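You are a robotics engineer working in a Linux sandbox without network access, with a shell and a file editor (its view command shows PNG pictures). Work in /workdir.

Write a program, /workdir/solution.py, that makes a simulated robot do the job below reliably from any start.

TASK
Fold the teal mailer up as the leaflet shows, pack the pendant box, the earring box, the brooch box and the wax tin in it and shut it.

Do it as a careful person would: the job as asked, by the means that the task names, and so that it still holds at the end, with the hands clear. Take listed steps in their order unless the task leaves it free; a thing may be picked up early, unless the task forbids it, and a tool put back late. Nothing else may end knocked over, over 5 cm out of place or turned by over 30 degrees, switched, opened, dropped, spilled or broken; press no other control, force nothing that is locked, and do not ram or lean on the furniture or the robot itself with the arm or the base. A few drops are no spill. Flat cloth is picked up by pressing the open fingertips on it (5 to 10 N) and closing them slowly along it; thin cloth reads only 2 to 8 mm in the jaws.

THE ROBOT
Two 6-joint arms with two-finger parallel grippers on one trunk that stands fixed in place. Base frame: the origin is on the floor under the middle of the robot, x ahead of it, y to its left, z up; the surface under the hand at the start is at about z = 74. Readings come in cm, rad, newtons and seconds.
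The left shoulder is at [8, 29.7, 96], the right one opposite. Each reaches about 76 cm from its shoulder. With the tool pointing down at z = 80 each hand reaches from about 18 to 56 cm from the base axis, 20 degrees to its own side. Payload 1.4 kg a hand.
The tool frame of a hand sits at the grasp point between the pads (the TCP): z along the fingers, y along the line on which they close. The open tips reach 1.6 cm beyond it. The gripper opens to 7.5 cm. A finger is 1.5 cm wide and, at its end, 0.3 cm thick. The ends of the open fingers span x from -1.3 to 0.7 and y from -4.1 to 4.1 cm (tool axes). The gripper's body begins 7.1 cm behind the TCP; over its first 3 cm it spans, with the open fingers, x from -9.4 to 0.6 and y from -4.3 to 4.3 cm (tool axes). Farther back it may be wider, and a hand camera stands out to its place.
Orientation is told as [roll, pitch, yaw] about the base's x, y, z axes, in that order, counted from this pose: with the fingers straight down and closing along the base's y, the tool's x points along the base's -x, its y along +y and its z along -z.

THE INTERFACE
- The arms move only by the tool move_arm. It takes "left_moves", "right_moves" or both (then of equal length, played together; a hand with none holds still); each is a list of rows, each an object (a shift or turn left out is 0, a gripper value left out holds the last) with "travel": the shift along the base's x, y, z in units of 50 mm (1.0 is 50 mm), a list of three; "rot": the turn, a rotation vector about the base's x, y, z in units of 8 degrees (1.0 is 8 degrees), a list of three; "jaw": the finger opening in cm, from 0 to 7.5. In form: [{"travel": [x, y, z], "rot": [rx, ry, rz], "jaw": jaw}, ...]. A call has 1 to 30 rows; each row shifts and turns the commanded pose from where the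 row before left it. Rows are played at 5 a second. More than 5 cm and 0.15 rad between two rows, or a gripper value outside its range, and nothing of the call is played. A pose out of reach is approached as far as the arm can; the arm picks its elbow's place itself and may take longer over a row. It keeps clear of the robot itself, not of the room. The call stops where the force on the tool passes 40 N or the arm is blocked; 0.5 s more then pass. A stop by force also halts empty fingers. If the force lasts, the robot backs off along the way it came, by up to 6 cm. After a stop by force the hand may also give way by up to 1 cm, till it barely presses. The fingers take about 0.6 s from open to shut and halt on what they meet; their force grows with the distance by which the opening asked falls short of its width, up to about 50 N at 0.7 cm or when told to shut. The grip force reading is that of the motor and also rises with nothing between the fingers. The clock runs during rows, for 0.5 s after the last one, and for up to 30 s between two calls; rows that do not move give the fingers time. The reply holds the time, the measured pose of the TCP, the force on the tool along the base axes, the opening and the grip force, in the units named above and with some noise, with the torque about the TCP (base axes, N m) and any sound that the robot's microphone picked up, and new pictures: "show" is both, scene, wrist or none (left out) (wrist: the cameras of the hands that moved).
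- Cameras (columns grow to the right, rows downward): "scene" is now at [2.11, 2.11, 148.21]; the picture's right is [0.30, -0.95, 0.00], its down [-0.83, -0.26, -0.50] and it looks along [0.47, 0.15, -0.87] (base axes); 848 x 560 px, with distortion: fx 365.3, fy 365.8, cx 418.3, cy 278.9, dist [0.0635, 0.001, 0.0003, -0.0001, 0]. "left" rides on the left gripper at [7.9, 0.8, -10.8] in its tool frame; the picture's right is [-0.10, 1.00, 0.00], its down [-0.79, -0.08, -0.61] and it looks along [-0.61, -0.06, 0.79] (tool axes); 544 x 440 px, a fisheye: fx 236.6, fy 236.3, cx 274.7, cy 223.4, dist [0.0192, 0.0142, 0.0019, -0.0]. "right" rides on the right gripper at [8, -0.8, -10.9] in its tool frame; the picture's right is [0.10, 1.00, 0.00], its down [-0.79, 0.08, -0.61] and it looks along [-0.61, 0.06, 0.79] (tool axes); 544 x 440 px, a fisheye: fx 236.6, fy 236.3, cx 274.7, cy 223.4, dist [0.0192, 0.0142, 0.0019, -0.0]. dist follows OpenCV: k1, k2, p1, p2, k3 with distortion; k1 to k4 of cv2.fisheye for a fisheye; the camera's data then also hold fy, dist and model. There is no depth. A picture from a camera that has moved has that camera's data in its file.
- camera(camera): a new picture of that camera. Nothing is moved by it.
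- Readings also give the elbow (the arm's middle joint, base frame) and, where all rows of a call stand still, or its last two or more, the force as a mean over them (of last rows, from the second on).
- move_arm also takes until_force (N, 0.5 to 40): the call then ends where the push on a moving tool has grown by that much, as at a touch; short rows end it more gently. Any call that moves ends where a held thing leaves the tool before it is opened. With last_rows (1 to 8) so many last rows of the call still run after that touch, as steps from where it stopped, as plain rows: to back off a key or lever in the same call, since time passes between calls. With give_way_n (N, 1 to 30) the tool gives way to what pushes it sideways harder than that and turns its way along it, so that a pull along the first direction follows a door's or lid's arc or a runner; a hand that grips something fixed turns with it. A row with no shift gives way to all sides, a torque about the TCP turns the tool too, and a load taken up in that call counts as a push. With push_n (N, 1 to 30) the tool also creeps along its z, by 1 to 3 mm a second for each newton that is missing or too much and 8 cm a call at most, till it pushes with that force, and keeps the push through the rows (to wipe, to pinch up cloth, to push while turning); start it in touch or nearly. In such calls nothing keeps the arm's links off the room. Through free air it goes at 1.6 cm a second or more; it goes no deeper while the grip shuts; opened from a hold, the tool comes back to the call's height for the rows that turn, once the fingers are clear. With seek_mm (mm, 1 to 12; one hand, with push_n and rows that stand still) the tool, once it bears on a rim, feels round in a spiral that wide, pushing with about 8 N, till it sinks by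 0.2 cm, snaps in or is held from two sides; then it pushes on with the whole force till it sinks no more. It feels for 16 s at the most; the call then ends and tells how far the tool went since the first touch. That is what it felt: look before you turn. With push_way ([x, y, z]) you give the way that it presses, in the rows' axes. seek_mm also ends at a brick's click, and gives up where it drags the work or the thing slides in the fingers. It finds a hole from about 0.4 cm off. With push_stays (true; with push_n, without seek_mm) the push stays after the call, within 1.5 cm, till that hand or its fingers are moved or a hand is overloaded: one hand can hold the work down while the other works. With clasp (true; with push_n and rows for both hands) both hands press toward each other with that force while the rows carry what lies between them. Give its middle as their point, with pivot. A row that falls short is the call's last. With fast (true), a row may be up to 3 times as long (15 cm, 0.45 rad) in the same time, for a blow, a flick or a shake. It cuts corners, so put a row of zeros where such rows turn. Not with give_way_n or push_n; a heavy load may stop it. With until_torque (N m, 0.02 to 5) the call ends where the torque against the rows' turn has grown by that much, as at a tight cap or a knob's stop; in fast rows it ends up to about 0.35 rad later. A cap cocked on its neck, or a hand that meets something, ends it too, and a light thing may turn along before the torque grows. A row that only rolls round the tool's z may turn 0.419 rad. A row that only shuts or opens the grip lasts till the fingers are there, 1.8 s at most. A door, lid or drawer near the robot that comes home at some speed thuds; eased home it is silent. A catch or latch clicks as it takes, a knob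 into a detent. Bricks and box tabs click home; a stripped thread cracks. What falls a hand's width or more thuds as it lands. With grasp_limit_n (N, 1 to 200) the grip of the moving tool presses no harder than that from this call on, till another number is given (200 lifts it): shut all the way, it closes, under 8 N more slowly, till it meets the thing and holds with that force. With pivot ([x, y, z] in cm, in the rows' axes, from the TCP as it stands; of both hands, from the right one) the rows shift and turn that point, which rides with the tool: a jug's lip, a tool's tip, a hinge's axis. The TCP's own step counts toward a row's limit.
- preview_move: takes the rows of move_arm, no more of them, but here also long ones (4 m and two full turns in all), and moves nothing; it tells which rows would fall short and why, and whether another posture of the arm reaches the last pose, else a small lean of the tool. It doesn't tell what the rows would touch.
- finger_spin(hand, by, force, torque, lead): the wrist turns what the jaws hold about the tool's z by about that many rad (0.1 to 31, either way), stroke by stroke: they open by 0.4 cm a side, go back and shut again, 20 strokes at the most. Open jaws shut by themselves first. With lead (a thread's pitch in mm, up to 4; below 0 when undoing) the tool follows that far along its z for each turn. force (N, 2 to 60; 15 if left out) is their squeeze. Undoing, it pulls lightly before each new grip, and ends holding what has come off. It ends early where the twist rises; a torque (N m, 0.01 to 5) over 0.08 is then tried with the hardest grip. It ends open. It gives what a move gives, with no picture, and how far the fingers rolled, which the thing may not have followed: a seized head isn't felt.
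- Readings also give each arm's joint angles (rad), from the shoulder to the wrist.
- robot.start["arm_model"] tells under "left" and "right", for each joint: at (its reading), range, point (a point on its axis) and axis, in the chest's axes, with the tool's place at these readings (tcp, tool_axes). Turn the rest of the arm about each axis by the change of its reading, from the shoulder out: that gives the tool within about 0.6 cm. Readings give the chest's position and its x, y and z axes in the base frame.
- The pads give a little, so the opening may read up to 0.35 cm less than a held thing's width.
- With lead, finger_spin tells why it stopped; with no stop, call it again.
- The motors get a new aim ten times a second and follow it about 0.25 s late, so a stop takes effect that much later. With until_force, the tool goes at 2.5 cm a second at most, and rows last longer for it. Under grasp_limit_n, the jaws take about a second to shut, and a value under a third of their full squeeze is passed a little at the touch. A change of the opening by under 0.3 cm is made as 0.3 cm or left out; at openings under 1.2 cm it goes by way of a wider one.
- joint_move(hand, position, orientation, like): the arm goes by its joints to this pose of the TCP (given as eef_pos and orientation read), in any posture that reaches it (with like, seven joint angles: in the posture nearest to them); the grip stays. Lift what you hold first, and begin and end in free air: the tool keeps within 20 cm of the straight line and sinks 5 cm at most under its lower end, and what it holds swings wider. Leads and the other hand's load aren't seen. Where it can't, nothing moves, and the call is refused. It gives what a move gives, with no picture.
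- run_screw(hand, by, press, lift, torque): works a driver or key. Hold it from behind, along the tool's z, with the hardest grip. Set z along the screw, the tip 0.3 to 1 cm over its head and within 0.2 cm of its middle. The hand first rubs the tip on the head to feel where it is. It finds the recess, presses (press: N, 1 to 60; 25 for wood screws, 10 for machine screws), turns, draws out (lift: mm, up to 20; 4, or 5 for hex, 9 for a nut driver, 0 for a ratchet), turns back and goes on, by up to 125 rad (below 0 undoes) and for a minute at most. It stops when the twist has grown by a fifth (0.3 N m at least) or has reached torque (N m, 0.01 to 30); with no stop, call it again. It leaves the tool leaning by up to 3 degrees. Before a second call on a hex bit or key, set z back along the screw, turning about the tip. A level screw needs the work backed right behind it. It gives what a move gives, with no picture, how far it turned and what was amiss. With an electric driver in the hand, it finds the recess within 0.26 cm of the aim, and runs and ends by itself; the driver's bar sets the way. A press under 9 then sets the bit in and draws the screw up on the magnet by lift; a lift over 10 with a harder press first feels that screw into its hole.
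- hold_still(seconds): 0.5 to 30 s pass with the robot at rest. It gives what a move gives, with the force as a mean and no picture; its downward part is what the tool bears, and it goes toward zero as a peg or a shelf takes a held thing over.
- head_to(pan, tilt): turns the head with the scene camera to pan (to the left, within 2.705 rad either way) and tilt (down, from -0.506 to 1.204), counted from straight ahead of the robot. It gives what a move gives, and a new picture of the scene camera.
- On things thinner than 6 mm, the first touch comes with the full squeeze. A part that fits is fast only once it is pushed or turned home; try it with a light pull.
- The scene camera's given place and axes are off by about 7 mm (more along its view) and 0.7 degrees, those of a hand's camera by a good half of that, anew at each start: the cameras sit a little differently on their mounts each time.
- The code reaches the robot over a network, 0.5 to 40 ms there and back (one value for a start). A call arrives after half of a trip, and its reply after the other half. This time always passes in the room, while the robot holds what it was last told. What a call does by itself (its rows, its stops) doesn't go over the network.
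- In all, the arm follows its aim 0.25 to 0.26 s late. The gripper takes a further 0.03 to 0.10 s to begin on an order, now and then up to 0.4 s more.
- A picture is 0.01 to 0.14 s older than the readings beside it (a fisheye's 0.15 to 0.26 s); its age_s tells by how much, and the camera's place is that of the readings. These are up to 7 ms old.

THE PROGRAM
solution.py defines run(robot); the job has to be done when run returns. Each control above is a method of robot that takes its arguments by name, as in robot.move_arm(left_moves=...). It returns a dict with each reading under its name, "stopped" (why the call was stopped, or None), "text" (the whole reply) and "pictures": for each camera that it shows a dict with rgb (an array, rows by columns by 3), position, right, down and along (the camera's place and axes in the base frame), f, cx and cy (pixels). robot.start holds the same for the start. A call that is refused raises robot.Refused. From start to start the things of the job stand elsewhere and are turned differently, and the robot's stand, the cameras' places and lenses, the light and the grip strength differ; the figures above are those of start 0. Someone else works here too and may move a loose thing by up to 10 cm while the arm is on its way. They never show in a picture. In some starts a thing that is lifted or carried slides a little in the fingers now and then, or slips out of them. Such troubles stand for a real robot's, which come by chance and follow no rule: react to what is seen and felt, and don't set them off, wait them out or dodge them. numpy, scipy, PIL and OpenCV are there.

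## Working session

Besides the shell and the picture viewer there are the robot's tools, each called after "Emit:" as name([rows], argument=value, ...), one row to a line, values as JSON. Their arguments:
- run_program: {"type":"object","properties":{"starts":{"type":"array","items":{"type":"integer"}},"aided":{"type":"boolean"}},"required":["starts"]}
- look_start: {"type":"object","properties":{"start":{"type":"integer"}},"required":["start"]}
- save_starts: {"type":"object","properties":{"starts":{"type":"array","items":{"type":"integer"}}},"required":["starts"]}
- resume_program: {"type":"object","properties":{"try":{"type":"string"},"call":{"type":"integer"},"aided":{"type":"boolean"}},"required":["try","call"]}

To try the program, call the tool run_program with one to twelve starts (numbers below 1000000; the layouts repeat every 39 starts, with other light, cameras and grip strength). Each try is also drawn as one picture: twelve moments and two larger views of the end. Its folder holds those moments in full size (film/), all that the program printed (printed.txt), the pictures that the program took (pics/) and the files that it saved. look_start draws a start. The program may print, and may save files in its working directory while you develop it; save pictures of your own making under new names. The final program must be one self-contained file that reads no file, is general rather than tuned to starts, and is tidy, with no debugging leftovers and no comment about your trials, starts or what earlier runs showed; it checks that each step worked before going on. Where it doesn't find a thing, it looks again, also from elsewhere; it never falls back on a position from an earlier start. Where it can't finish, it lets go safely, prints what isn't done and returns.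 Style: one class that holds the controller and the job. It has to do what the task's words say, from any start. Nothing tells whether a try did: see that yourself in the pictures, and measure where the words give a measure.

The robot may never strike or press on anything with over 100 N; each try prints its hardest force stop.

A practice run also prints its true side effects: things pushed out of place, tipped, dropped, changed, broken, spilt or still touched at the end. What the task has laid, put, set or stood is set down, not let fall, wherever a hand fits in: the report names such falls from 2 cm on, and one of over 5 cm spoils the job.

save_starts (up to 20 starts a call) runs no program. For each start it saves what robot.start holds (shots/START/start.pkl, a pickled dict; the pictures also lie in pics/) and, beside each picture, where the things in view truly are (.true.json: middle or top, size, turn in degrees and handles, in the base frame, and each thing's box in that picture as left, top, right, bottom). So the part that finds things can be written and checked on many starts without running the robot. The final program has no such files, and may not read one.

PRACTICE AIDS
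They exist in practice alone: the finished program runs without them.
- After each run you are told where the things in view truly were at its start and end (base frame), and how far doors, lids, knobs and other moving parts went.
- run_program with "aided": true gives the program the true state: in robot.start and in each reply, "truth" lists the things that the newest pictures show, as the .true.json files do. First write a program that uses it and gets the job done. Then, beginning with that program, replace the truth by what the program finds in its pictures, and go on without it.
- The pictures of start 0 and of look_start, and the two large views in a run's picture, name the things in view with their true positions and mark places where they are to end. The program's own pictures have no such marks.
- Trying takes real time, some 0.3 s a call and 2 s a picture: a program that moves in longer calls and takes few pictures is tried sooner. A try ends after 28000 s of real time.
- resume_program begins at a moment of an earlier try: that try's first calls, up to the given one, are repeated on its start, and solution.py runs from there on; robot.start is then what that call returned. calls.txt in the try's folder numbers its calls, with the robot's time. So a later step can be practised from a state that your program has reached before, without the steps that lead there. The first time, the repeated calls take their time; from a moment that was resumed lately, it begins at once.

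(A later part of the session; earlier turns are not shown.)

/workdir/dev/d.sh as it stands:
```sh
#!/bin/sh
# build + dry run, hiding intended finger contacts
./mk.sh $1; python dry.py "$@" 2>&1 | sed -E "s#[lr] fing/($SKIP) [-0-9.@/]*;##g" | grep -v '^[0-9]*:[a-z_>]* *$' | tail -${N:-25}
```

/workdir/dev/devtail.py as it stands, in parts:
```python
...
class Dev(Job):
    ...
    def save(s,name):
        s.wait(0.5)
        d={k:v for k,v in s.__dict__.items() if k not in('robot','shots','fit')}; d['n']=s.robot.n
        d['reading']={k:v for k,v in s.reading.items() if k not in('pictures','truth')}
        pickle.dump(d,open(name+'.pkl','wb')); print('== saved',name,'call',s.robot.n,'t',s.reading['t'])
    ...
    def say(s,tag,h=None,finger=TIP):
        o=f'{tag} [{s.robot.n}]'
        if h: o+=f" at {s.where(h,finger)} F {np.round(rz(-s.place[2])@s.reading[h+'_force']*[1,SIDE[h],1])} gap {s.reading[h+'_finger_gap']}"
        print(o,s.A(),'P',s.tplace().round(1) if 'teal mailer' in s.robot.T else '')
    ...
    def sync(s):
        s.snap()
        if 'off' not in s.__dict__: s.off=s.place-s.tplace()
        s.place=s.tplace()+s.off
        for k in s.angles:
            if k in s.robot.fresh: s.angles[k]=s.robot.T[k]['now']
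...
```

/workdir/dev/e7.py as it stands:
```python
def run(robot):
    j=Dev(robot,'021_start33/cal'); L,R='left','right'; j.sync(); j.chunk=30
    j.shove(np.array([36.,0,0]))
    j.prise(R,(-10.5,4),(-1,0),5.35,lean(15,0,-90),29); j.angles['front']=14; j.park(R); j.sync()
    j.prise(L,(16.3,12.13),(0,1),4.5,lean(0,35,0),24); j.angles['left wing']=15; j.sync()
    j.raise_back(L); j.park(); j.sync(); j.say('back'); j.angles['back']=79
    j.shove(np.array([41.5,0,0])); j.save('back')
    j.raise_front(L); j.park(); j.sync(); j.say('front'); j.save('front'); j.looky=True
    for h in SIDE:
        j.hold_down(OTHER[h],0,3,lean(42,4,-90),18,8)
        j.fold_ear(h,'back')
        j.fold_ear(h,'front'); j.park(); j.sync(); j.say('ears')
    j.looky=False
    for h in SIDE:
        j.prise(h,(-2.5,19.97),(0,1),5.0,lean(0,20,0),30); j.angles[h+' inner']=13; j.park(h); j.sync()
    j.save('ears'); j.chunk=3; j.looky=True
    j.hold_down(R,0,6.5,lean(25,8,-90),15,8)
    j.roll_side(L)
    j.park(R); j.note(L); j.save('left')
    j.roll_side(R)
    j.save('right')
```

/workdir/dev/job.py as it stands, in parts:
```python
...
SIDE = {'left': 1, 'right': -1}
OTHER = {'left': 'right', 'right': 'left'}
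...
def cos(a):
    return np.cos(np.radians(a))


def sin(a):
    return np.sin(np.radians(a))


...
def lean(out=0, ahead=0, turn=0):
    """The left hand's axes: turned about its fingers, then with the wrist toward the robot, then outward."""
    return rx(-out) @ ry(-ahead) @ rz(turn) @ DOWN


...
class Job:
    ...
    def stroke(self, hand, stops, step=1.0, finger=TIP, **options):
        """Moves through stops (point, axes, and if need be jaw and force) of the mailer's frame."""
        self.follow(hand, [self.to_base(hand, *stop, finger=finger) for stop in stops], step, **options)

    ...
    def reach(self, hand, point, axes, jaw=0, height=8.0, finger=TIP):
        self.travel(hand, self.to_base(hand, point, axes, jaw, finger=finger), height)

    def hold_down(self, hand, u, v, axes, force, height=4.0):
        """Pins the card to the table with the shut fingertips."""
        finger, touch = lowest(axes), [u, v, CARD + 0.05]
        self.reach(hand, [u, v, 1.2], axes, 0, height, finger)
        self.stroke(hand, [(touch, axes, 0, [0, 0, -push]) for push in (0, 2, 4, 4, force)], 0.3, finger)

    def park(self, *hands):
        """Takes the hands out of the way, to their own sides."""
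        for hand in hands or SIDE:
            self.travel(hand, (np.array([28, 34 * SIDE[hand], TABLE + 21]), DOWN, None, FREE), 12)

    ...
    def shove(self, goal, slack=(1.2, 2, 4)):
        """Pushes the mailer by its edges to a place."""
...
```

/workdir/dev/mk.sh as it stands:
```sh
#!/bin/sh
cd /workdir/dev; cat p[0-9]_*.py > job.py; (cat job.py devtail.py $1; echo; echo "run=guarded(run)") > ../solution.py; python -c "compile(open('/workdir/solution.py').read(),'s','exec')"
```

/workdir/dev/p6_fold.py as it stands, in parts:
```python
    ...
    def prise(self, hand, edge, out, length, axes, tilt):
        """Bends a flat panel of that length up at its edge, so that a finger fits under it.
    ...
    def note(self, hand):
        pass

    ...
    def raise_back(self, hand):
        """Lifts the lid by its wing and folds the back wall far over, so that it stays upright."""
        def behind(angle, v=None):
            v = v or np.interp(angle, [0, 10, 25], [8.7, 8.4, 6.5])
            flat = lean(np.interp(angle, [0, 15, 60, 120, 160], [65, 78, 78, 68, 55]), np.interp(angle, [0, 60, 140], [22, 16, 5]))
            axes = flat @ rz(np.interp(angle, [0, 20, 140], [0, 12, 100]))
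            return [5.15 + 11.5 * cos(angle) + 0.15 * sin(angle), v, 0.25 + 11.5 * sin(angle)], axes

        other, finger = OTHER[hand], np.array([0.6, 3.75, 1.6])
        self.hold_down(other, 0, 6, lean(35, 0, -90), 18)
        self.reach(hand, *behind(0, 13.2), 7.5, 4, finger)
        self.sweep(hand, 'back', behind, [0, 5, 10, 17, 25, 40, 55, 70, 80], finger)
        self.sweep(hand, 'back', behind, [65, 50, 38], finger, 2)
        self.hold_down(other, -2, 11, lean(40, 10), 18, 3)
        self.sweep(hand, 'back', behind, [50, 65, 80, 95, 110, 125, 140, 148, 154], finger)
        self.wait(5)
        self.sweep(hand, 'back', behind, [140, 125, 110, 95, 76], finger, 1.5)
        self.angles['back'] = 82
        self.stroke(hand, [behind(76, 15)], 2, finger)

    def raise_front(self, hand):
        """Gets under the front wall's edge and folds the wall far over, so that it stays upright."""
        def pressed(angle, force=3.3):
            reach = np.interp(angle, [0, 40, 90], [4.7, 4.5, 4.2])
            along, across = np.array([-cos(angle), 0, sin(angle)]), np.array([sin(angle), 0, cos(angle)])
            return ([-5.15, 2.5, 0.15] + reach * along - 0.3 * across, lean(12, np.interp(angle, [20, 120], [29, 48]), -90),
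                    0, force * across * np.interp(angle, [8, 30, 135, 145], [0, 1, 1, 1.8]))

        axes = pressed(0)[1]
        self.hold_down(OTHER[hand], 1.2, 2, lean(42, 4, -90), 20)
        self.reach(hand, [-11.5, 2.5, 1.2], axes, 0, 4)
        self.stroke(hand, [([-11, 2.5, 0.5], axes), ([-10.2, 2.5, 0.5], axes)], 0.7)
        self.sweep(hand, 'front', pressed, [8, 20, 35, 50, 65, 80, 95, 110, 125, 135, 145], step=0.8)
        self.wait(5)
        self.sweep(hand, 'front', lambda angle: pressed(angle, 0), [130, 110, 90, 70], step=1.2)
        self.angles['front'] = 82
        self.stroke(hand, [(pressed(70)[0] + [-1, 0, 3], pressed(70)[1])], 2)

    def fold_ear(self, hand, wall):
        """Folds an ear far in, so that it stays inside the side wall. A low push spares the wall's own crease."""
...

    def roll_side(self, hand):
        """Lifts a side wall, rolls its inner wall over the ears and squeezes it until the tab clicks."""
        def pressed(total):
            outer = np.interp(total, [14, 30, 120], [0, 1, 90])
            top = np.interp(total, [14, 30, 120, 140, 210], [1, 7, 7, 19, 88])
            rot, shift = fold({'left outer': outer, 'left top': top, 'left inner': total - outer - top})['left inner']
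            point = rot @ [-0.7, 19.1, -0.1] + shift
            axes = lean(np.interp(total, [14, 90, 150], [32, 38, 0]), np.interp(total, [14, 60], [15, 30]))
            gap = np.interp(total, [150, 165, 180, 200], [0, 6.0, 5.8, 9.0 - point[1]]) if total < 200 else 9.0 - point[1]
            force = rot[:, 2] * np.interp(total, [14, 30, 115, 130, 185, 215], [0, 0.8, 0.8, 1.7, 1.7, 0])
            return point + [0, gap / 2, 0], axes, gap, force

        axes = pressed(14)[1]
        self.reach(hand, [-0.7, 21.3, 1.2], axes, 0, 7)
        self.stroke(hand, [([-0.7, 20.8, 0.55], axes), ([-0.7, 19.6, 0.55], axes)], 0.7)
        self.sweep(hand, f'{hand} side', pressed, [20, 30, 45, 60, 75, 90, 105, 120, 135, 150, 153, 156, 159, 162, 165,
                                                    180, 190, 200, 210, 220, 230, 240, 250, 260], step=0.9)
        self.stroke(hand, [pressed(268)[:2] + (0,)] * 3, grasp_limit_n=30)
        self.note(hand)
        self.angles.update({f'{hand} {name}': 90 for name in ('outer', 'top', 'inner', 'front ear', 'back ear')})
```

```bash
cd /workdir/dev; python - <<'EOF'
s=open('p6_fold.py').read()
s=s.replace("lean(35, 0, -90), 18)","lean(35, 0, -90), 15)").replace("lean(40, 10), 18, 3)","lean(40, 10), 16, 3)").replace("lean(42, 4, -90), 20)","lean(42, 4, -90), 18)")
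open('p6_fold.py','w').write(s)
s=open('e7.py').read()
s=s.replace("021_start33/cal","039_start33/shoved").replace("    j.shove(np.array([36.,0,0]))\n","").replace("-90),18,8)","-90),16,8)")
open('e7.py','w').write(s)
EOF
SKIP="lid|left inner|right inner|left wing|front|back" ./d.sh e7.py | cut -c1-200 | tail -3
```

```text
18:park l fing/left front ear -0.1@394/90; l fing/left outer -0.1@394/90; l fing/left top -0.1@394/90; r fing/right front ear 0.2@394/90;
19:roll_side l fing/left front ear -0.1@767/90; l fing/left outer -0.1@767/90; l fing/left top -0.1@767/90;   r fing/right outer -0.1@771/82; r fing/right top -0.1@771/82; r fing/right front ear -0.1@
dry ok
```

Emit:
resume_program(try="039_start33", call=60, aided=true)

```text
start 33: the program ran to its end; ended at 393 s after 129 calls; force stops 1, the hardest at 40 N; side effects: mailer is still touched; mailer left front ear is still touched; mailer left side is still touched; mailer left roll is still touched; picture: runs/040_start33/film.png
truly, at the start (base frame, cm): teal mailer middle [42.1, 2.7, 74.1], turned -84.0 degrees; pendant box middle [45.8, 27.1, 74.9], turned -30.0 degrees; teal mailer inside top [42.5, 2.7, 74.3], turned -84.0 degrees; earring box middle [59.0, -16.9, 74.9], turned -66.0 degrees; brooch box middle [55.1, -24.2, 74.9], turned 57.0 degrees; wax tin middle [47.3, 19.7, 74.8], turned -55.0 degrees; teal mailer right front ear middle [35.5, -8.7, 74.1], turned to -0.0 degrees (shut 90.0, open 0.0); teal mailer right outer wall middle [43.2, -8.8, 74.1], turned to -0.0 degrees (shut 90.0, open 0.0); teal mailer front wall middle [34.4, 1.9, 74.1], turned to 0.0 degrees (shut 90.0, open 0.0); teal mailer right wall top middle [43.5, -11.7, 74.1], turned to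 -0.0 degrees (shut 90.0, open 0.0); teal mailer right inner wall middle [43.8, -14.6, 74.1], turned to -0.0 degrees (shut 90.0, open 0.0); teal mailer right back ear middle [50.8, -7.2, 74.1], turned to 0.0 degrees (shut 90.0, open 0.0); teal mailer left front ear middle [33.5, 12.6, 74.1], turned to -0.0 degrees (shut 90.0, open 0.0); teal mailer back wall middle [49.9, 3.4, 74.1], turned to -0.0 degrees (shut 90.0, open 0.0); teal mailer left outer wall middle [41.0, 14.1, 74.1], turned to -0.0 degrees (shut 90.0, open 0.0); teal mailer right lid wing middle [58.5, -5.4, 74.1], turned to 0.0 degrees (shut 90.0, open 0.0)
truly, at the end (base frame, cm): teal mailer middle [42.0, -0.8, 74.1], turned -94.0 degrees; pendant box middle [45.8, 27.1, 74.9], turned -30.0 degrees; teal mailer inside top [42.4, -0.8, 74.3], turned -94.0 degrees; earring box middle [59.0, -16.9, 74.9], turned -66.0 degrees; brooch box middle [55.1, -24.2, 74.9], turned 57.0 degrees; wax tin middle [49.6, 19.5, 74.8], turned -55.0 degrees; teal mailer left wall top middle [43.0, 11.8, 78.2], turned to 55.1 degrees (shut 90.0, open 0.0); teal mailer left outer wall middle [42.8, 10.0, 76.0], turned to 43.8 degrees (shut 90.0, open 0.0); teal mailer left inner wall middle [42.9, 10.6, 80.8], turned to 16.8 degrees (shut 90.0, open 0.0); teal mailer left front ear middle [38.6, 9.0, 77.2], turned to 65.3 degrees (shut 90.0, open 0.0); teal mailer right front ear middle [37.3, -9.5, 77.3], turned to 76.3 degrees (shut 90.0, open 0.0); teal mailer right back ear middle [45.1, -9.9, 77.2], turned to 78.7 degrees (shut 90.0, open 0.0); teal mailer left back ear middle [46.5, 7.8, 77.2], turned to 79.0 degrees (shut 90.0, open 0.0); teal mailer right outer wall middle [41.2, -12.2, 74.2], turned to -0.0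 degrees (shut 90.0, open 0.0); teal mailer front wall middle [35.9, -0.3, 76.6], turned to 68.6 degrees (shut 90.0, open 0.0); teal mailer right wall top middle [40.9, -15.2, 74.2], turned to 1.2 degrees (shut 90.0, open 0.0)
truly, parts that move: teal mailer right front ear turns from 90 (shut) to 0 (open) degrees: -0 at the start, -7.5 to 131.7 on the way, 76.3 at the end; teal mailer right outer wall turns from 90 (shut) to 0 (open) degrees: -0 at the start, -0.1 to 1.8 on the way, -0 at the end; teal mailer front wall turns from 90 (shut) to 0 (open) degrees: 0 at the start, 0 to 138.3 on the way, 68.6 at the end; teal mailer right wall top turns from 90 (shut) to 0 (open) degrees: -0 at the start, -0.1 to 1.2 on the way, 1.2 at the end; teal mailer right inner wall turns from 90 (shut) to 0 (open) degrees: -0 at the start, -0 to 4.7 on the way, 4.7 at the end; teal mailer right back ear turns from 90 (shut) to 0 (open) degrees: 0 at the start, -6.7 to 136.3 on the way, 78.7 at the end; teal mailer left front ear turns from 90 (shut) to 0 (open) degrees: -0 at the start, -7.5 to 137.1 on the way, 65.3 at the end; teal mailer back wall turns from 90 (shut) to 0 (open) degrees: -0 at the start, -0.1 to 79.3 on the way, 73.1 at the end
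1  | hold [-0.3  3.1  0.1] [ 0.  2. 19.] 41.4 0.0 74.1 -5.0
ears [132] LfrontE=79.6 RfrontE=-0.7 RbackE=-1.0 P [41.4  0.  -4.8]
  [137] r [2.9 6.1 2. ] g0.0/31 LfrontE=79.6 RbackE=136.3  | hold [-0.4  2.8  0.2] [-1.  2. 21.] 41.4 0.0 74.1 -5.0
  [143] r [-2.6  6.2  1.6] g0.0/31 RfrontE=131.5 RbackE=79.0  | hold [-0.4  2.8  0.2] [-1.  3. 21.] 41.4 0.0 74.1 -5.0
ears [149] LfrontE=79.5 RfrontE=76.3 RbackE=79.0 P [41.4  0.  -4.8]
  [152] l [-2.4 16.7 -0. ] g6.8/5 RfrontE=76.3  41.4 0.2 74.2 -5.0
  [154] l [-2.4 16.2  1.6] g5.8/6 LfrontE=116.7 Ltop=11.3 Linner=27.6  41.5 0.1 74.2 -5.0
  [160] r [-2.3 17.  -0. ] g6.5/6 front=75.8 LfrontE=79.6  41.4 -0.8 74.2 -3.0
  [162] r [-2.3 16.1  1.3] g4.8/0 front=77.8 RfrontE=93.2 Rinner=4.7  41.4 -0.4 74.2 -3.0
== saved ears call 166 t 365.4
  [172] l [-0.6 18.2  4.4] g0.3/4 RfrontE=76.3 Louter=4.1 Ltop=13.4  | hold [-0.2  6.6  0.1] [-2.  1. 22.] 41.5 0.1 74.1 -4.0
  [174] l [-0.5 12.1  9.6] g0.5/10 Louter=44.4 Ltop=21.5 Linner=32.6  | hold [-0.2  6.6  0.1] [-1.  1. 21.] 41.5 0.1 74.1 -4.0
  [176] l [-0.5  5.2  9.6] g0.5/7 front=76.2 LfrontE=88.0 Louter=85.3  | hold [-0.2  6.6  0.1] [-1.  0. 21.] 41.5 0.1 74.1 -4.0
  [178] l [-0.5  5.4  8. ] g2.4/0 LbackE=88.1 Ltop=24.4 Linner=37.1  | hold [-0.2  6.6  0.1] [-2.  1. 21.] 41.5 0.1 74.1 -4.0
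  [180] l [-1.   7.4  7. ] g6.0/0 LfrontE=83.7 LbackE=82.8 Louter=72.2 Ltop=11.7 Linner=18.6  | hold [-0.2  6.6  0.1] [-2.  1. 22.] 41.5 0.1 74.1 -4.0
  [182] l [-0.9  7.3  4.3] g5.1/0 LfrontE=86.1 LbackE=85.6 Louter=79.6 Linner=16.2  | hold [-0.2  6.6  0.1] [-2.  1. 21.] 41.5 0.1 74.1 -4.0
  [184] l [-0.9  9.9  2.7] g4.0/5 LfrontE=79.6 LbackE=79.2 Louter=56.9 Ltop=29.9 Linner=28.4  | hold [-0.2  6.6  0.1] [-2.  2. 22.] 41.5 0.1 74.1 -4.0
  [186] l [-0.9 11.3  1.5] g3.7/6 LfrontE=70.0 Louter=35.6 Ltop=57.2 Linner=23.9  | hold [-0.2  6.6  0.1] [-2.  0. 20.] 41.5 0.1 74.1 -4.0
  [188] l [-0.9 11.4  1.6] g3.0/26 front=74.1 LfrontE=66.4 Louter=38.6 Ltop=61.5 Linner=16.3  | hold [-0.2  6.6  0.1] [-1. -0. 20.] 41.5 0.0 74.1 -4.0
  [189] stopped in row 5 (left hand): the force on the tool passed its limit at 40 N (the readings are from after the stop); the commanded pose is now the measured one stopped in row 5 (left hand): the force on the tool passed its limit at 40 N (the readings are from after the stop); the commanded pose is now the mea
TROUBLE a move was cut short (stopped in row 5 (left hand): the force on the tool passed its limit run:878 > park:394 > travel:380 > play:849 > play:303
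```

```bash
cd /workdir/runs/040_start33; head -n -18 printed.txt | cut -c1-170; ls pics | tail -30 | tr '\n' ' '
```

```text
  [64] r [-7.6  3.8  0.1] g6.6/5   35.8 0.2 74.1 2.0
  [66] r [-6.7  3.8  1.6] g5.1/0 front=12.6  35.9 0.2 74.1 3.0
  [72] l [16.1  9.2 -0.2] g6.4/10   36.3 0.3 74.2 3.0
  [74] l [16.2  8.7  1.2] g5.7/9 Lwing=36.9  36.4 0.2 74.2 3.0
  [80] l [ 5.1  5.5 13.4] g7.5/1 back=73.1 lid=8.9 Lwing=19.4  | hold [-0.3  6.   0.2] [-0.  2. 18.] 36.5 0.2 74.1 2.0
  [84] l [-8.   5.8  5.7] g7.5/0 lid=13.4 RbackE=-3.7 Lwing=16.3  | hold [-1.6 11.2  0.1] [ 1. -1. 15.] 35.8 0.0 74.1 5.0
back [90] RfrontE=1.3 Lwing=16.3 P [35.8  0.   4.6]
  look: expected [ 38.4  -0.4 -10.1] is [38.4 -0.3 -3.7]
  look: expected [39.7 -0.2  6.3] is [40.  -0.2  6.3]
  look: expected [41.4 -0.3 -3.3] is [41.5 -0.2 -2.9]
== saved back call 103 t 200.6
  [108] l [-2.4  2.6  2.4] g0.0/39 front=137.8 back=68.2 lid=-0.2 LfrontE=-5.0 RfrontE=-5.0 RbackE=-1.1  | hold [ 1.   2.2 -0. ] [ 0.  1. 20.] 41.3 0.0 74.1 -4.0
front [114] LfrontE=-0.8 RfrontE=-0.8 RbackE=-1.1 P [41.3  0.  -4.4]
== saved front call 115 t 235.3
  [120] l [2.7 5.9 1.9] g0.0/38 front=80.2 back=74.2 LfrontE=-0.8 RfrontE=-0.8 LbackE=136.2 Lwing=14.4  | hold [-0.3  3.1  0.1] [-1.  3. 20.] 41.4 -0.1 74.1 -5.0
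  [126] l [-2.8  6.   1.5] g0.0/39 front=77.5 LfrontE=136.7 LbackE=79.1  | hold [-0.3  3.1  0.1] [ 0.  2. 19.] 41.4 0.0 74.1 -5.0
ears [132] LfrontE=79.6 RfrontE=-0.7 RbackE=-1.0 P [41.4  0.  -4.8]
  [137] r [2.9 6.1 2. ] g0.0/31 LfrontE=79.6 RbackE=136.3  | hold [-0.4  2.8  0.2] [-1.  2. 21.] 41.4 0.0 74.1 -5.0
165_scene.json 165_scene.png 171_scene.json 171_scene.png 177_scene.json 177_scene.png 184_scene.json 184_scene.png 192_scene.json 192_scene.png 200_scene.json 200_scene.png 207_scene.json 207_scene.png 209_scene.json 209_scene.png 211_scene.json 211_scene.png 213_scene.json 213_scene.png 215_scene.json 215_scene.png 217_scene.json 217_scene.png 219_scene.json 219_scene.png 221_scene.json 221_scene.png 223_scene.json 223_scene.png 
```

View /workdir/runs/040_start33/film.png

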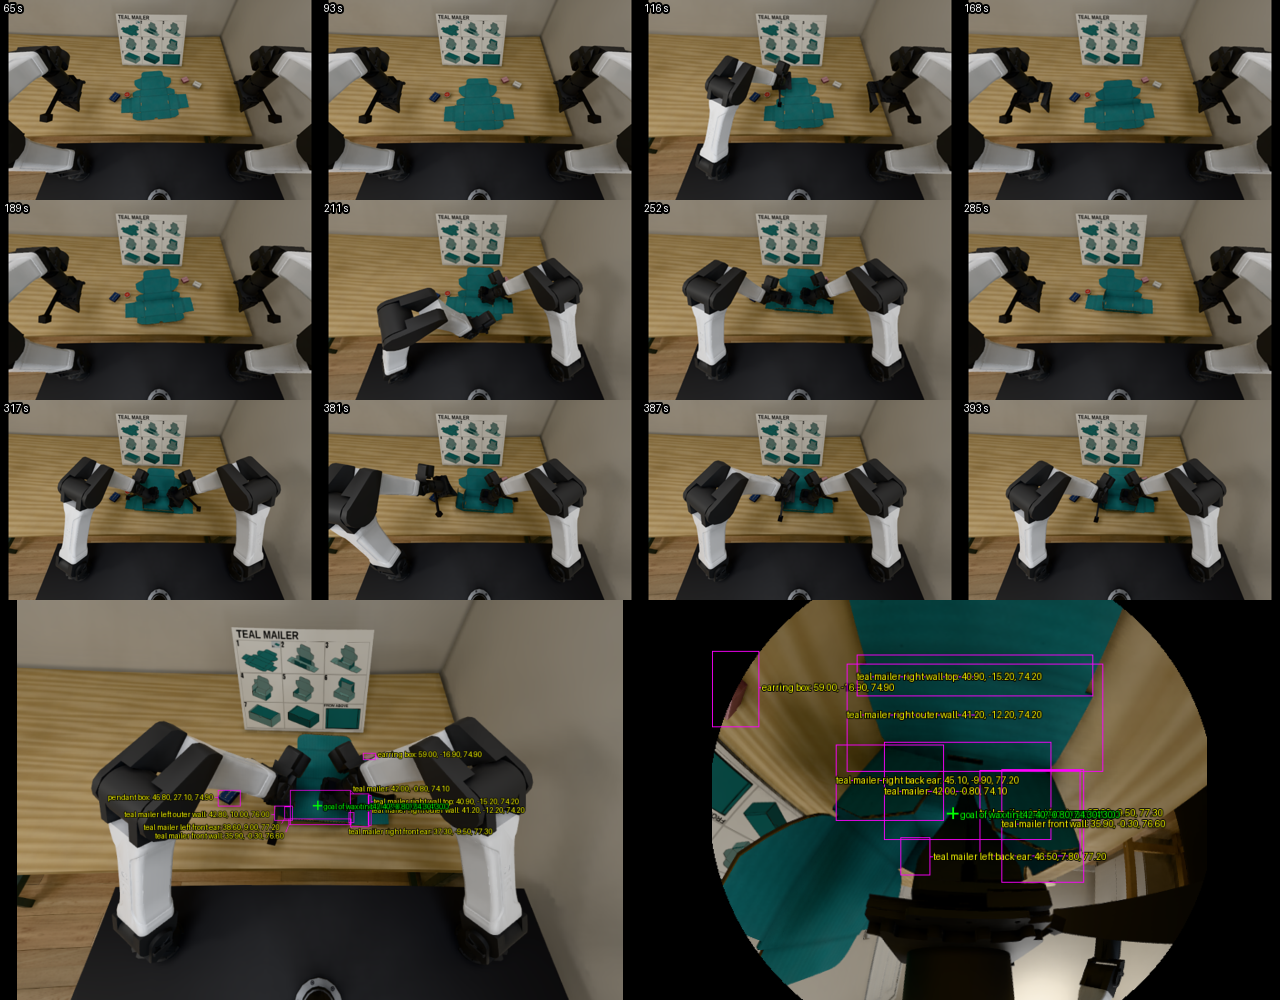

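```bash
cd /workdir/dev; python - <<'EOF'
s=open('p6_fold.py').read()
i=s.index("    def roll_side")
s=s[:i]+'''    def roll_side(self, hand):
        """Lifts a side wall, rolls its inner wall over the ears and squeezes it until the tab clicks.

        The shut fingers bend the wall over. Then they open, and one backs it while the other tucks it in.
        """
        def stop(v, z, out, gap=0.0, force=0.0, ahead=30, jaw=None):
            point = np.array([-0.7, v + gap / 2 * cos(out), z - gap / 2 * sin(out)])
            return point, lean(out, ahead), gap if jaw is None else jaw, [0, -force, 0]

        self.reach(hand, *stop(21.3, 1.2, 32, ahead=15)[:3], 7)
        self.stroke(hand, [stop(20.8, 0.55, 32, ahead=15), stop(19.3, 0.55, 32, ahead=15), stop(18.3, 1.2, 33, 0, 0.3, 18),
                           stop(17.0, 2.8, 35, 0, 0.5, 24), stop(15.3, 5.0, 38, 0, 0.5)], 0.8)
        self.note(hand)
        self.stroke(hand, [stop(13.2, 7.0, 38, 0, 0.5), stop(10.8, 8.2, 36, 0, 0.5), stop(8.5, 8.6, 28, 0, 0.5)], 0.8)
        self.note(hand)
        self.stroke(hand, [stop(6.8, 8.2, 15, 0, 0.5), stop(5.9, 7.4, 5, 0, 0.3), stop(5.7, 6.8, 0)], 0.6)
        self.note(hand)
        self.stroke(hand, [stop(5.7, 6.8, 0, gap, jaw=max(0, gap - 0.8)) for gap in np.arange(0.8, 5.0, 0.8)]
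                    + [stop(5.7, 6.8, 0, 4.8)], 0.6)
        self.note(hand)
        self.stroke(hand, [stop(5.7, 6.7, 20, 4.8), stop(5.7, 6.6, 20, 4.2), stop(5.6, 6.4, 20, 3.7)], 0.5)
        self.note(hand)
        self.stroke(hand, [stop(5.5, 5.3, 15, 3.7, 0.5), stop(5.7, 4.6, 12, 3.4, 1), stop(6.0, 3.9, 10, 3.1, 1)], 0.4)
        self.note(hand)
        self.stroke(hand, [stop(6.4, 3.3, 7, 2.6, 1.2), stop(6.9, 2.9, 5, 2.1, 1.5), stop(7.4, 2.7, 2, 1.6, 1.5)], 0.4)
        self.note(hand)
        self.stroke(hand, [stop(8.0, 2.6, 0, 1.0, 1.5, jaw=0)] * 5, grasp_limit_n=30)
        self.note(hand)
        self.angles.update({f'{hand} {name}': 90 for name in ('outer', 'top', 'inner', 'front ear', 'back ear')})

    def let_go_side(self, hand):
        axes = lean(0, 30)
        self.stroke(hand, [([-0.7, 8.5, 2.6], axes, 2.6)] * 3 + [([-2, 8.5, 7.5], axes, 2.6)], 1.5, grasp_limit_n=200)
'''
open('p6_fold.py','w').write(s)
EOF
cat > e7.py <<'EOF'
def run(robot):
    j=Dev(robot,'040_start33/back'); L,R='left','right'; j.sync(); j.chunk=30
    for h in SIDE:
        j.prise(h,(-2.5,19.97),(0,1),5.0,lean(0,20,0),30); j.angles[h+' inner']=13; j.park(h); j.sync()
    j.say('chains'); j.looky=True
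    j.raise_front(L); j.park(); j.sync(); j.say('front'); j.save('front'); j.looky=False
    for h in SIDE:
        j.hold_down(OTHER[h],0,3,lean(42,4,-90),16,8)
        j.fold_ear(h,'back')
        j.fold_ear(h,'front'); j.park(); j.sync(); j.say('ears')
    j.save('ears'); j.looky=True
    j.hold_down(R,0,6.5,lean(25,8,-90),15,8)
    j.roll_side(L); j.let_go_side(L)
    j.park(); j.note(L); j.save('left')
EOF
SKIP="left inner|right inner|front" ./d.sh e7.py | cut -c1-300
```

```text
6:raise_front  LR fA/body 2.1@729/140; LR body/body 1.8@727/135;
13:roll_side  l fing/left front ear -0.1@776/82;
dry ok
```

Emit:
resume_program(try="040_start33", call=103, aided=true)

```text
start 33: the program ran to its end; ended at 404 s after 85 calls; force stops 0; side effects: none; picture: runs/041_start33/film.png
truly, at the start (base frame, cm): teal mailer middle [42.1, 2.7, 74.1], turned -84.0 degrees; pendant box middle [45.8, 27.1, 74.9], turned -30.0 degrees; teal mailer inside top [42.5, 2.7, 74.3], turned -84.0 degrees; earring box middle [59.0, -16.9, 74.9], turned -66.0 degrees; brooch box middle [55.1, -24.2, 74.9], turned 57.0 degrees; wax tin middle [47.3, 19.7, 74.8], turned -55.0 degrees; teal mailer right front ear middle [35.5, -8.7, 74.1], turned to -0.0 degrees (shut 90.0, open 0.0); teal mailer right outer wall middle [43.2, -8.8, 74.1], turned to -0.0 degrees (shut 90.0, open 0.0); teal mailer front wall middle [34.4, 1.9, 74.1], turned to 0.0 degrees (shut 90.0, open 0.0); teal mailer right wall top middle [43.5, -11.7, 74.1], turned to -0.0 degrees (shut 90.0, open 0.0); teal mailer right inner wall middle [43.8, -14.6, 74.1], turned to -0.0 degrees (shut 90.0, open 0.0); teal mailer right back ear middle [50.8, -7.2, 74.1], turned to 0.0 degrees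 (shut 90.0, open 0.0); teal mailer left front ear middle [33.5, 12.6, 74.1], turned to -0.0 degrees (shut 90.0, open 0.0); teal mailer back wall middle [49.9, 3.4, 74.1], turned to -0.0 degrees (shut 90.0, open 0.0); teal mailer left outer wall middle [41.0, 14.1, 74.1], turned to -0.0 degrees (shut 90.0, open 0.0); teal mailer right lid wing middle [58.5, -5.4, 74.1], turned to 0.0 degrees (shut 90.0, open 0.0)
truly, at the end (base frame, cm): teal mailer middle [41.7, -0.1, 74.1], turned -95.0 degrees; pendant box middle [45.8, 27.1, 74.9], turned -30.0 degrees; teal mailer inside top [42.1, -0.2, 74.3], turned -95.0 degrees; earring box middle [59.0, -16.9, 74.9], turned -66.0 degrees; brooch box middle [55.1, -24.2, 74.9], turned 57.0 degrees; wax tin middle [49.6, 19.5, 74.8], turned -57.0 degrees; teal mailer right inner wall middle [40.1, -17.4, 74.5], turned to 6.2 degrees (shut 90.0, open 0.0); teal mailer right wall top middle [40.4, -14.6, 74.2], turned to 0.9 degrees (shut 90.0, open 0.0); teal mailer left wall top middle [42.9, 12.1, 78.6], turned to 10.9 degrees (shut 90.0, open 0.0); teal mailer left inner wall middle [42.7, 10.5, 80.8], turned to 70.8 degrees (shut 90.0, open 0.0); teal mailer right front ear middle [37.3, -8.8, 77.1], turned to 77.0 degrees (shut 90.0, open 0.0); teal mailer left front ear middle [39.0, 9.0, 77.1], turned to 81.1 degrees (shut 90.0, open 0.0); teal mailer right outer wall middle [40.6, -11.6, 74.2], turned to 0.2 degrees (shut 90.0, open 0.0); teal mailer right lid wing middle [48.8, -10.5, 84.1], turned to 0.1 degrees (shut 90.0, open 0.0); teal mailer left outer wall middle [42.7, 10.3, 76.2], turned to 51.1 degrees (shut 90.0, open 0.0); teal mailer right back ear middle [44.6, -9.4, 77.2], turned to 78.8 degrees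 (shut 90.0, open 0.0)
truly, parts that move: teal mailer right front ear turns from 90 (shut) to 0 (open) degrees: -0 at the start, -9.5 to 133.1 on the way, 77 at the end; teal mailer right outer wall turns from 90 (shut) to 0 (open) degrees: -0 at the start, -0.1 to 1.8 on the way, 0.2 at the end; teal mailer front wall turns from 90 (shut) to 0 (open) degrees: 0 at the start, 0 to 139.3 on the way, 77.6 at the end; teal mailer right wall top turns from 90 (shut) to 0 (open) degrees: -0 at the start, -0 to 1.3 on the way, 0.9 at the end; teal mailer right inner wall turns from 90 (shut) to 0 (open) degrees: -0 at the start, -0 to 6.2 on the way, 6.2 at the end; teal mailer right back ear turns from 90 (shut) to 0 (open) degrees: 0 at the start, -6.7 to 136 on the way, 78.8 at the end; teal mailer left front ear turns from 90 (shut) to 0 (open) degrees: -0 at the start, -9.5 to 139.5 on the way, 81.1 at the end; teal mailer back wall turns from 90 (shut) to 0 (open) degrees: -0 at the start, -0.1 to 79.3 on the way, 73.8 at the end
109] l [-2.3 16.3  1.7] g5.9/8 Ltop=11.8 Linner=28.5  40.9 0.3 74.2 -3.0
  [115] r [-2.4 17.  -0. ] g6.6/6 RbackE=-1.1  40.9 -0.1 74.2 -2.0
  [117] r [-2.4 15.9  1.4] g4.7/0 Rinner=6.1  41.0 0.2 74.2 -3.0
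chains [120] RfrontE=1.2 Ltop=1.1 Rtop=1.3 Linner=9.2 Rinner=6.1 Lwing=14.5 P [41.1  0.3 -2.5]
  [126] l [-2.1  2.6  2.8] g0.1/0 front=138.6 LfrontE=-6.8 RfrontE=-6.8  | hold [ 0.9  2.2 -0.1] [-1.  3. 22.] 41.4 0.4 74.1 -4.0
front [132] LfrontE=-0.8 RfrontE=-0.8 RbackE=-1.1 Ltop=0.9 Rtop=1.0 Linner=9.2 Rinner=6.2 P [41.4  0.4 -3.6]
== saved front call 133 t 265.4
  [137] l [2.6 6.  1.8] g0.1/0 front=80.8 back=74.2 LfrontE=-0.8 RfrontE=-0.8 LbackE=135.6 Ltop=0.9  | hold [-0.1  3.2  0.2] [-1.  2. 17.] 41.5 0.3 74.1 -4.0
  [142] l [-2.8  6.   1.5] g0.1/0 LfrontE=139.3 LbackE=79.1  | hold [-0.1  3.2  0.2] [-1.  2. 18.] 41.5 0.3 74.1 -4.0
ears [148] LfrontE=81.1 RfrontE=-0.8 Ltop=0.8 Rtop=1.0 Linner=9.2 Rinner=6.2 Lwing=14.4 P [41.5  0.3 -4.3]
  [152] r [2.8 6.2 2.1] g0.0/0 front=78.6 LfrontE=81.1 RbackE=135.8  | hold [-0.5  2.9  0.2] [ 1.  2. 20.] 41.5 0.3 74.1 -4.0
  [157] r [-2.6  6.2  1.6] g0.0/0 RfrontE=132.9 RbackE=79.0  | hold [-0.5  2.9  0.2] [-1.  3. 19.] 41.5 0.3 74.1 -4.0
ears [163] LfrontE=81.0 RfrontE=77.2 Ltop=0.8 Rtop=1.0 Linner=9.2 Rinner=6.2 Lwing=14.4 P [41.5  0.3 -4.3]
== saved ears call 164 t 365.1
  [169] l [-0.3 16.   4.8] g0.1/0 RfrontE=77.1 Louter=10.9 Ltop=12.9 Linner=44.8  | hold [-0.1  6.9  0.1] [-1.  3. 22.] 41.7 -0.2 74.1 -5.0
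  [171] l [-0.5  8.4  8.6] g0.1/0 LfrontE=83.8 LbackE=82.3 Louter=70.7 Ltop=11.2 Linner=47.4  | hold [-0.1  6.9  0.1] [-1.  2. 21.] 41.7 -0.2 74.1 -5.0
  [173] l [-0.5  5.4  7. ] g0.1/0 LfrontE=89.2 LbackE=89.2 Louter=89.1 Ltop=13.4 Linner=67.4  | hold [-0.1  6.9  0.1] [-2.  1. 21.] 41.7 -0.2 74.1 -5.0
  [175] l [-0.5  7.7  6.9] g4.8/1 Ltop=11.0 Linner=71.9  | hold [-0.1  6.9  0.1] [-0.  2. 20.] 41.7 -0.2 74.1 -5.0
  [177] l [-0.6  7.1  6. ] g3.6/1 Louter=86.9 Linner=76.6  | hold [-0.1  6.9  0.1] [-1.  2. 22.] 41.7 -0.2 74.1 -5.0
  [179] l [-0.4  7.   3.9] g3.1/0 Louter=89.3 Linner=119.3  | hold [-0.1  6.9  0.1] [-1.  2. 22.] 41.7 -0.2 74.1 -5.0
  [181] l [-0.3  7.4  3.3] g2.2/11 Ltop=20.9 Linner=126.2  | hold [-0.1  6.9  0.1] [-2.  2. 21.] 41.7 -0.2 74.1 -5.0
  [183] l [-0.3  7.7  3.2] g1.9/27 Ltop=29.1 Linner=124.5  | hold [-0.1  6.9  0.1] [-2.  1. 22.] 41.7 -0.2 74.1 -5.0
  [187] l [-16.8  32.8  19.3] g2.6/0 LfrontE=81.1 Louter=51.1 Ltop=10.9 Linner=70.8  41.7 -0.1 74.1 -5.0
== saved left call 188 t 403.6
```

```bash
cd /workdir/dev
cat > e9.py <<'EOF'
def run(robot):
    j=Dev(robot,'041_start33/ears'); L,R='left','right'; j.sync(); j.looky=True
    def stop(v, z, out, gap=0.0, force=0.0, ahead=30, jaw=None):
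        point = np.array([-0.7, v + gap / 2 * cos(out), z - gap / 2 * sin(out)])
        return point, lean(out, ahead), gap if jaw is None else jaw, [0, -force, 0]
    for h,z,F in ((L,7.2,2.5),(R,6.7,4)):
        j.hold_down(OTHER[h],0,6.5,lean(25,8,-90),15,9)
        j.reach(h, *stop(21.3, 1.2, 32, ahead=15)[:3], 7)
        j.stroke(h,[stop(20.8,.55,32,ahead=15),stop(19.4,.55,35,ahead=15),stop(19,1.5,38,0,.2,18),stop(18.1,3.2,40,0,.4,24),stop(16.6,5,40,0,.5)],.8); j.note(h)
        j.stroke(h,[stop(14.4,6.5,38,0,.5),stop(11.8,z,36,0,.6),stop(9.6,z,30,0,1)],.8); j.note(h)
        j.stroke(h,[stop(8.3,z,28,0,F)],.4); j.note(h)
        j.stroke(h,[stop(7.7,z-.3,25,0,F)],.3); j.note(h)
        j.stroke(h,[stop(7.3,z-.6,22,0,F*.8)],.3); j.note(h)
        j.stroke(h,[stop(7.1,z-1.0,20,0,F*.5)],.3); j.note(h)
        j.stroke(h,[stop(9,8,25),stop(14,9,30)],1); j.park(); j.note(h)
EOF
SKIP="left inner|right inner" ./d.sh e9.py | cut -c1-300
```

```text
7:hold_down l fing/left front ear 0.3@;
8: l fing/left front ear 0.3@;
9: l fing/left front ear 0.3@; 
10: l fing/left front ear 0.3@;
11: l fing/left front ear 0.3@;
12: l fing/left front ear 0.3@;
13: l fing/left front ear 0.3@;
14: l fing/left front ear 0.3@;
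15: l fing/left front ear 0.3@;
15:park l fing/left front ear 0.3@;
dry ok
```

```bash
cd /workdir/dev; sed -i 's/0,6.5,lean(25,8,-90)/0,5,lean(25,8,-90)/' e9.py; SKIP="left inner|right inner" ./d.sh e9.py | cut -c1-300
```

```text
dry ok
```

Emit:
resume_program(try="041_start33", call=164, aided=true)

```text
start 33: the program ran to its end; ended at 426 s after 39 calls; force stops 0; side effects: none; picture: runs/042_start33/film.png
truly, at the start (base frame, cm): teal mailer middle [42.1, 2.7, 74.1], turned -84.0 degrees; pendant box middle [45.8, 27.1, 74.9], turned -30.0 degrees; teal mailer inside top [42.5, 2.7, 74.3], turned -84.0 degrees; earring box middle [59.0, -16.9, 74.9], turned -66.0 degrees; brooch box middle [55.1, -24.2, 74.9], turned 57.0 degrees; wax tin middle [47.3, 19.7, 74.8], turned -55.0 degrees; teal mailer right front ear middle [35.5, -8.7, 74.1], turned to -0.0 degrees (shut 90.0, open 0.0); teal mailer right outer wall middle [43.2, -8.8, 74.1], turned to -0.0 degrees (shut 90.0, open 0.0); teal mailer front wall middle [34.4, 1.9, 74.1], turned to 0.0 degrees (shut 90.0, open 0.0); teal mailer right wall top middle [43.5, -11.7, 74.1], turned to -0.0 degrees (shut 90.0, open 0.0); teal mailer right inner wall middle [43.8, -14.6, 74.1], turned to -0.0 degrees (shut 90.0, open 0.0); teal mailer right back ear middle [50.8, -7.2, 74.1], turned to 0.0 degrees (shut 90.0, open 0.0); teal mailer left front ear middle [33.5, 12.6, 74.1], turned to -0.0 degrees (shut 90.0, open 0.0); teal mailer back wall middle [49.9, 3.4, 74.1], turned to -0.0 degrees (shut 90.0, open 0.0); teal mailer left outer wall middle [41.0, 14.1, 74.1], turned to -0.0 degrees (shut 90.0, open 0.0); teal mailer right lid wing middle [58.5, -5.4, 74.1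], turned to 0.0 degrees (shut 90.0, open 0.0)
truly, at the end (base frame, cm): teal mailer middle [41.5, 0.3, 74.1], turned -94.0 degrees; pendant box middle [45.8, 27.1, 74.9], turned -30.0 degrees; teal mailer inside top [41.9, 0.3, 74.3], turned -94.0 degrees; earring box middle [59.0, -16.9, 74.9], turned -66.0 degrees; brooch box middle [55.1, -24.2, 74.9], turned 57.0 degrees; wax tin middle [49.4, 19.5, 74.8], turned -58.0 degrees; teal mailer left inner wall middle [42.6, 14.0, 80.5], turned to 43.7 degrees (shut 90.0, open 0.0); teal mailer right inner wall middle [40.2, -17.0, 74.6], turned to 8.4 degrees (shut 90.0, open 0.0); teal mailer left wall top middle [42.6, 13.5, 77.7], turned to 1.4 degrees (shut 90.0, open 0.0); teal mailer right wall top middle [40.4, -14.2, 74.2], turned to 0.8 degrees (shut 90.0, open 0.0); teal mailer left front ear middle [38.7, 9.4, 77.1], turned to 81.1 degrees (shut 90.0, open 0.0); teal mailer right front ear middle [37.3, -8.4, 77.1], turned to 77.1 degrees (shut 90.0, open 0.0); teal mailer left outer wall middle [42.4, 11.2, 75.8], turned to 39.0 degrees (shut 90.0, open 0.0); teal mailer right outer wall middle [40.6, -11.2, 74.2], turned to 0.0 degrees (shut 90.0, open 0.0); teal mailer right lid wing middle [48.9, -9.9, 84.1], turned to 0.1 degrees (shut 90.0, open 0.0); teal mailer right back ear middle [44.6, -8.9, 77.2], turned to 78.9 degrees (shut 90.0, open 0.0)
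truly, parts that move: teal mailer right front ear turns from 90 (shut) to 0 (open) degrees: -0 at the start, -9.5 to 133.1 on the way, 77.1 at the end; teal mailer right outer wall turns from 90 (shut) to 0 (open) degrees: -0 at the start, -0.1 to 0.1 on the way, 0 at the end; teal mailer front wall turns from 90 (shut) to 0 (open) degrees: 0 at the start, 0 to 139.3 on the way, 77.8 at the end; teal mailer right wall top turns from 90 (shut) to 0 (open) degrees: -0 at the start, -0 to 1.3 on the way, 0.8 at the end; teal mailer right inner wall turns from 90 (shut) to 0 (open) degrees: -0 at the start, -0 to 8.4 on the way, 8.4 at the end; teal mailer right back ear turns from 90 (shut) to 0 (open) degrees: 0 at the start, -1.1 to 136 on the way, 78.9 at the end; teal mailer left front ear turns from 90 (shut) to 0 (open) degrees: -0 at the start, -9.5 to 139.5 on the way, 81.1 at the end; teal mailer back wall turns from 90 (shut) to 0 (open) degrees: -0 at the start, -0 to 74.2 on the way, 73.5 at the end
  [170] l [-0.4 17.1  5. ] g0.1/0 RfrontE=77.2 Louter=10.2 Ltop=13.3 Linner=38.6  | hold [-0.2  5.2  0.1] [ 0.  1. 20.] 41.5 0.3 74.1 -4.0
  [172] l [-0.4  9.4  7.4] g0.1/0 Louter=52.3 Linner=78.5  | hold [-0.1  5.2  0.1] [-2.  1. 19.] 41.5 0.3 74.1 -4.0
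  [174] l [-0.4  7.7  7.8] g0.1/0 LfrontE=83.3 LbackE=81.7 Louter=69.1 Ltop=10.5 Linner=72.7  | hold [-0.2  5.2  0.1] [-1.  1. 19.] 41.5 0.3 74.1 -4.0
  [176] l [-0.4  6.9  7.5] g0.1/0 LfrontE=85.1 LbackE=84.0 Louter=74.9  | hold [-0.2  5.2  0.1] [-2.  1. 19.] 41.5 0.3 74.1 -4.0
  [178] l [-0.4  6.5  7.2] g0.1/0 Louter=77.9 Linner=77.5  | hold [-0.1  5.2  0.1] [-0.  0. 18.] 41.5 0.3 74.1 -4.0
  [180] l [-0.4  6.4  6.7] g0.1/0 Linner=85.5  | hold [-0.1  5.2  0.1] [-1.  1. 19.] 41.5 0.3 74.1 -4.0
  [184] l [-16.9  32.5  19.5] g0.1/0 LfrontE=81.1 Louter=39.1 Ltop=1.5 Linner=43.7  41.5 0.3 74.1 -4.0
  [189] r [-0.6 16.7  5.2] g0.0/0 LbackE=79.1 Rinner=8.4  | hold [-0.4  4.9  0.1] [-1.  1. 20.] 41.5 0.3 74.1 -4.0
  [191] r [-0.5  9.5  7.1] g0.0/0   | hold [-0.4  4.9  0.1] [-1.  1. 21.] 41.5 0.3 74.1 -4.0
  [193] r [-0.4  7.2  7.7] g0.0/0   | hold [-0.4  4.9  0.1] [ 0.  1. 20.] 41.5 0.3 74.1 -4.0
  [195] r [-0.3  6.4  7.5] g0.0/0   | hold [-0.4  4.9  0.1] [-1.  2. 21.] 41.5 0.3 74.1 -4.0
  [197] r [-0.3  6.2  7. ] g0.0/0   | hold [-0.4  4.9  0.1] [-1.  0. 20.] 41.5 0.3 74.1 -4.0
  [199] r [-0.4  6.5  6.3] g0.0/0   | hold [-0.4  4.9  0.1] [-2.  2. 20.] 41.5 0.3 74.1 -4.0
  [203] r [-11.3  35.3  19.4] g0.0/0   41.5 0.3 74.1 -4.0
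```

```bash
cd /workdir/runs/041_start33; ls pics/*.png | tr '\n' ' '; python - <<'EOF'
from PIL import Image
import glob
f=sorted(glob.glob('pics/*scene.png'))
ims=[Image.open(f[i]).crop((290,130,590,370)).resize((600,480),Image.LANCZOS) for i in (3,4)]
o=Image.new('RGB',(1200,480)); [o.paste(m.point(lambda v:255*(v/255)**.6),(600*i,0)) for i,m in enumerate(ims)]; o.save('/tmp/a.png')
EOF
```

```text
pics/134_scene.png pics/143_scene.png pics/152_scene.png pics/159_scene.png pics/166_scene.png pics/185_scene.png pics/202_scene.png pics/208_scene.png pics/210_scene.png pics/212_scene.png pics/214_scene.png pics/216_scene.png pics/218_scene.png pics/220_scene.png pics/222_scene.png pics/226_scene.png 
```

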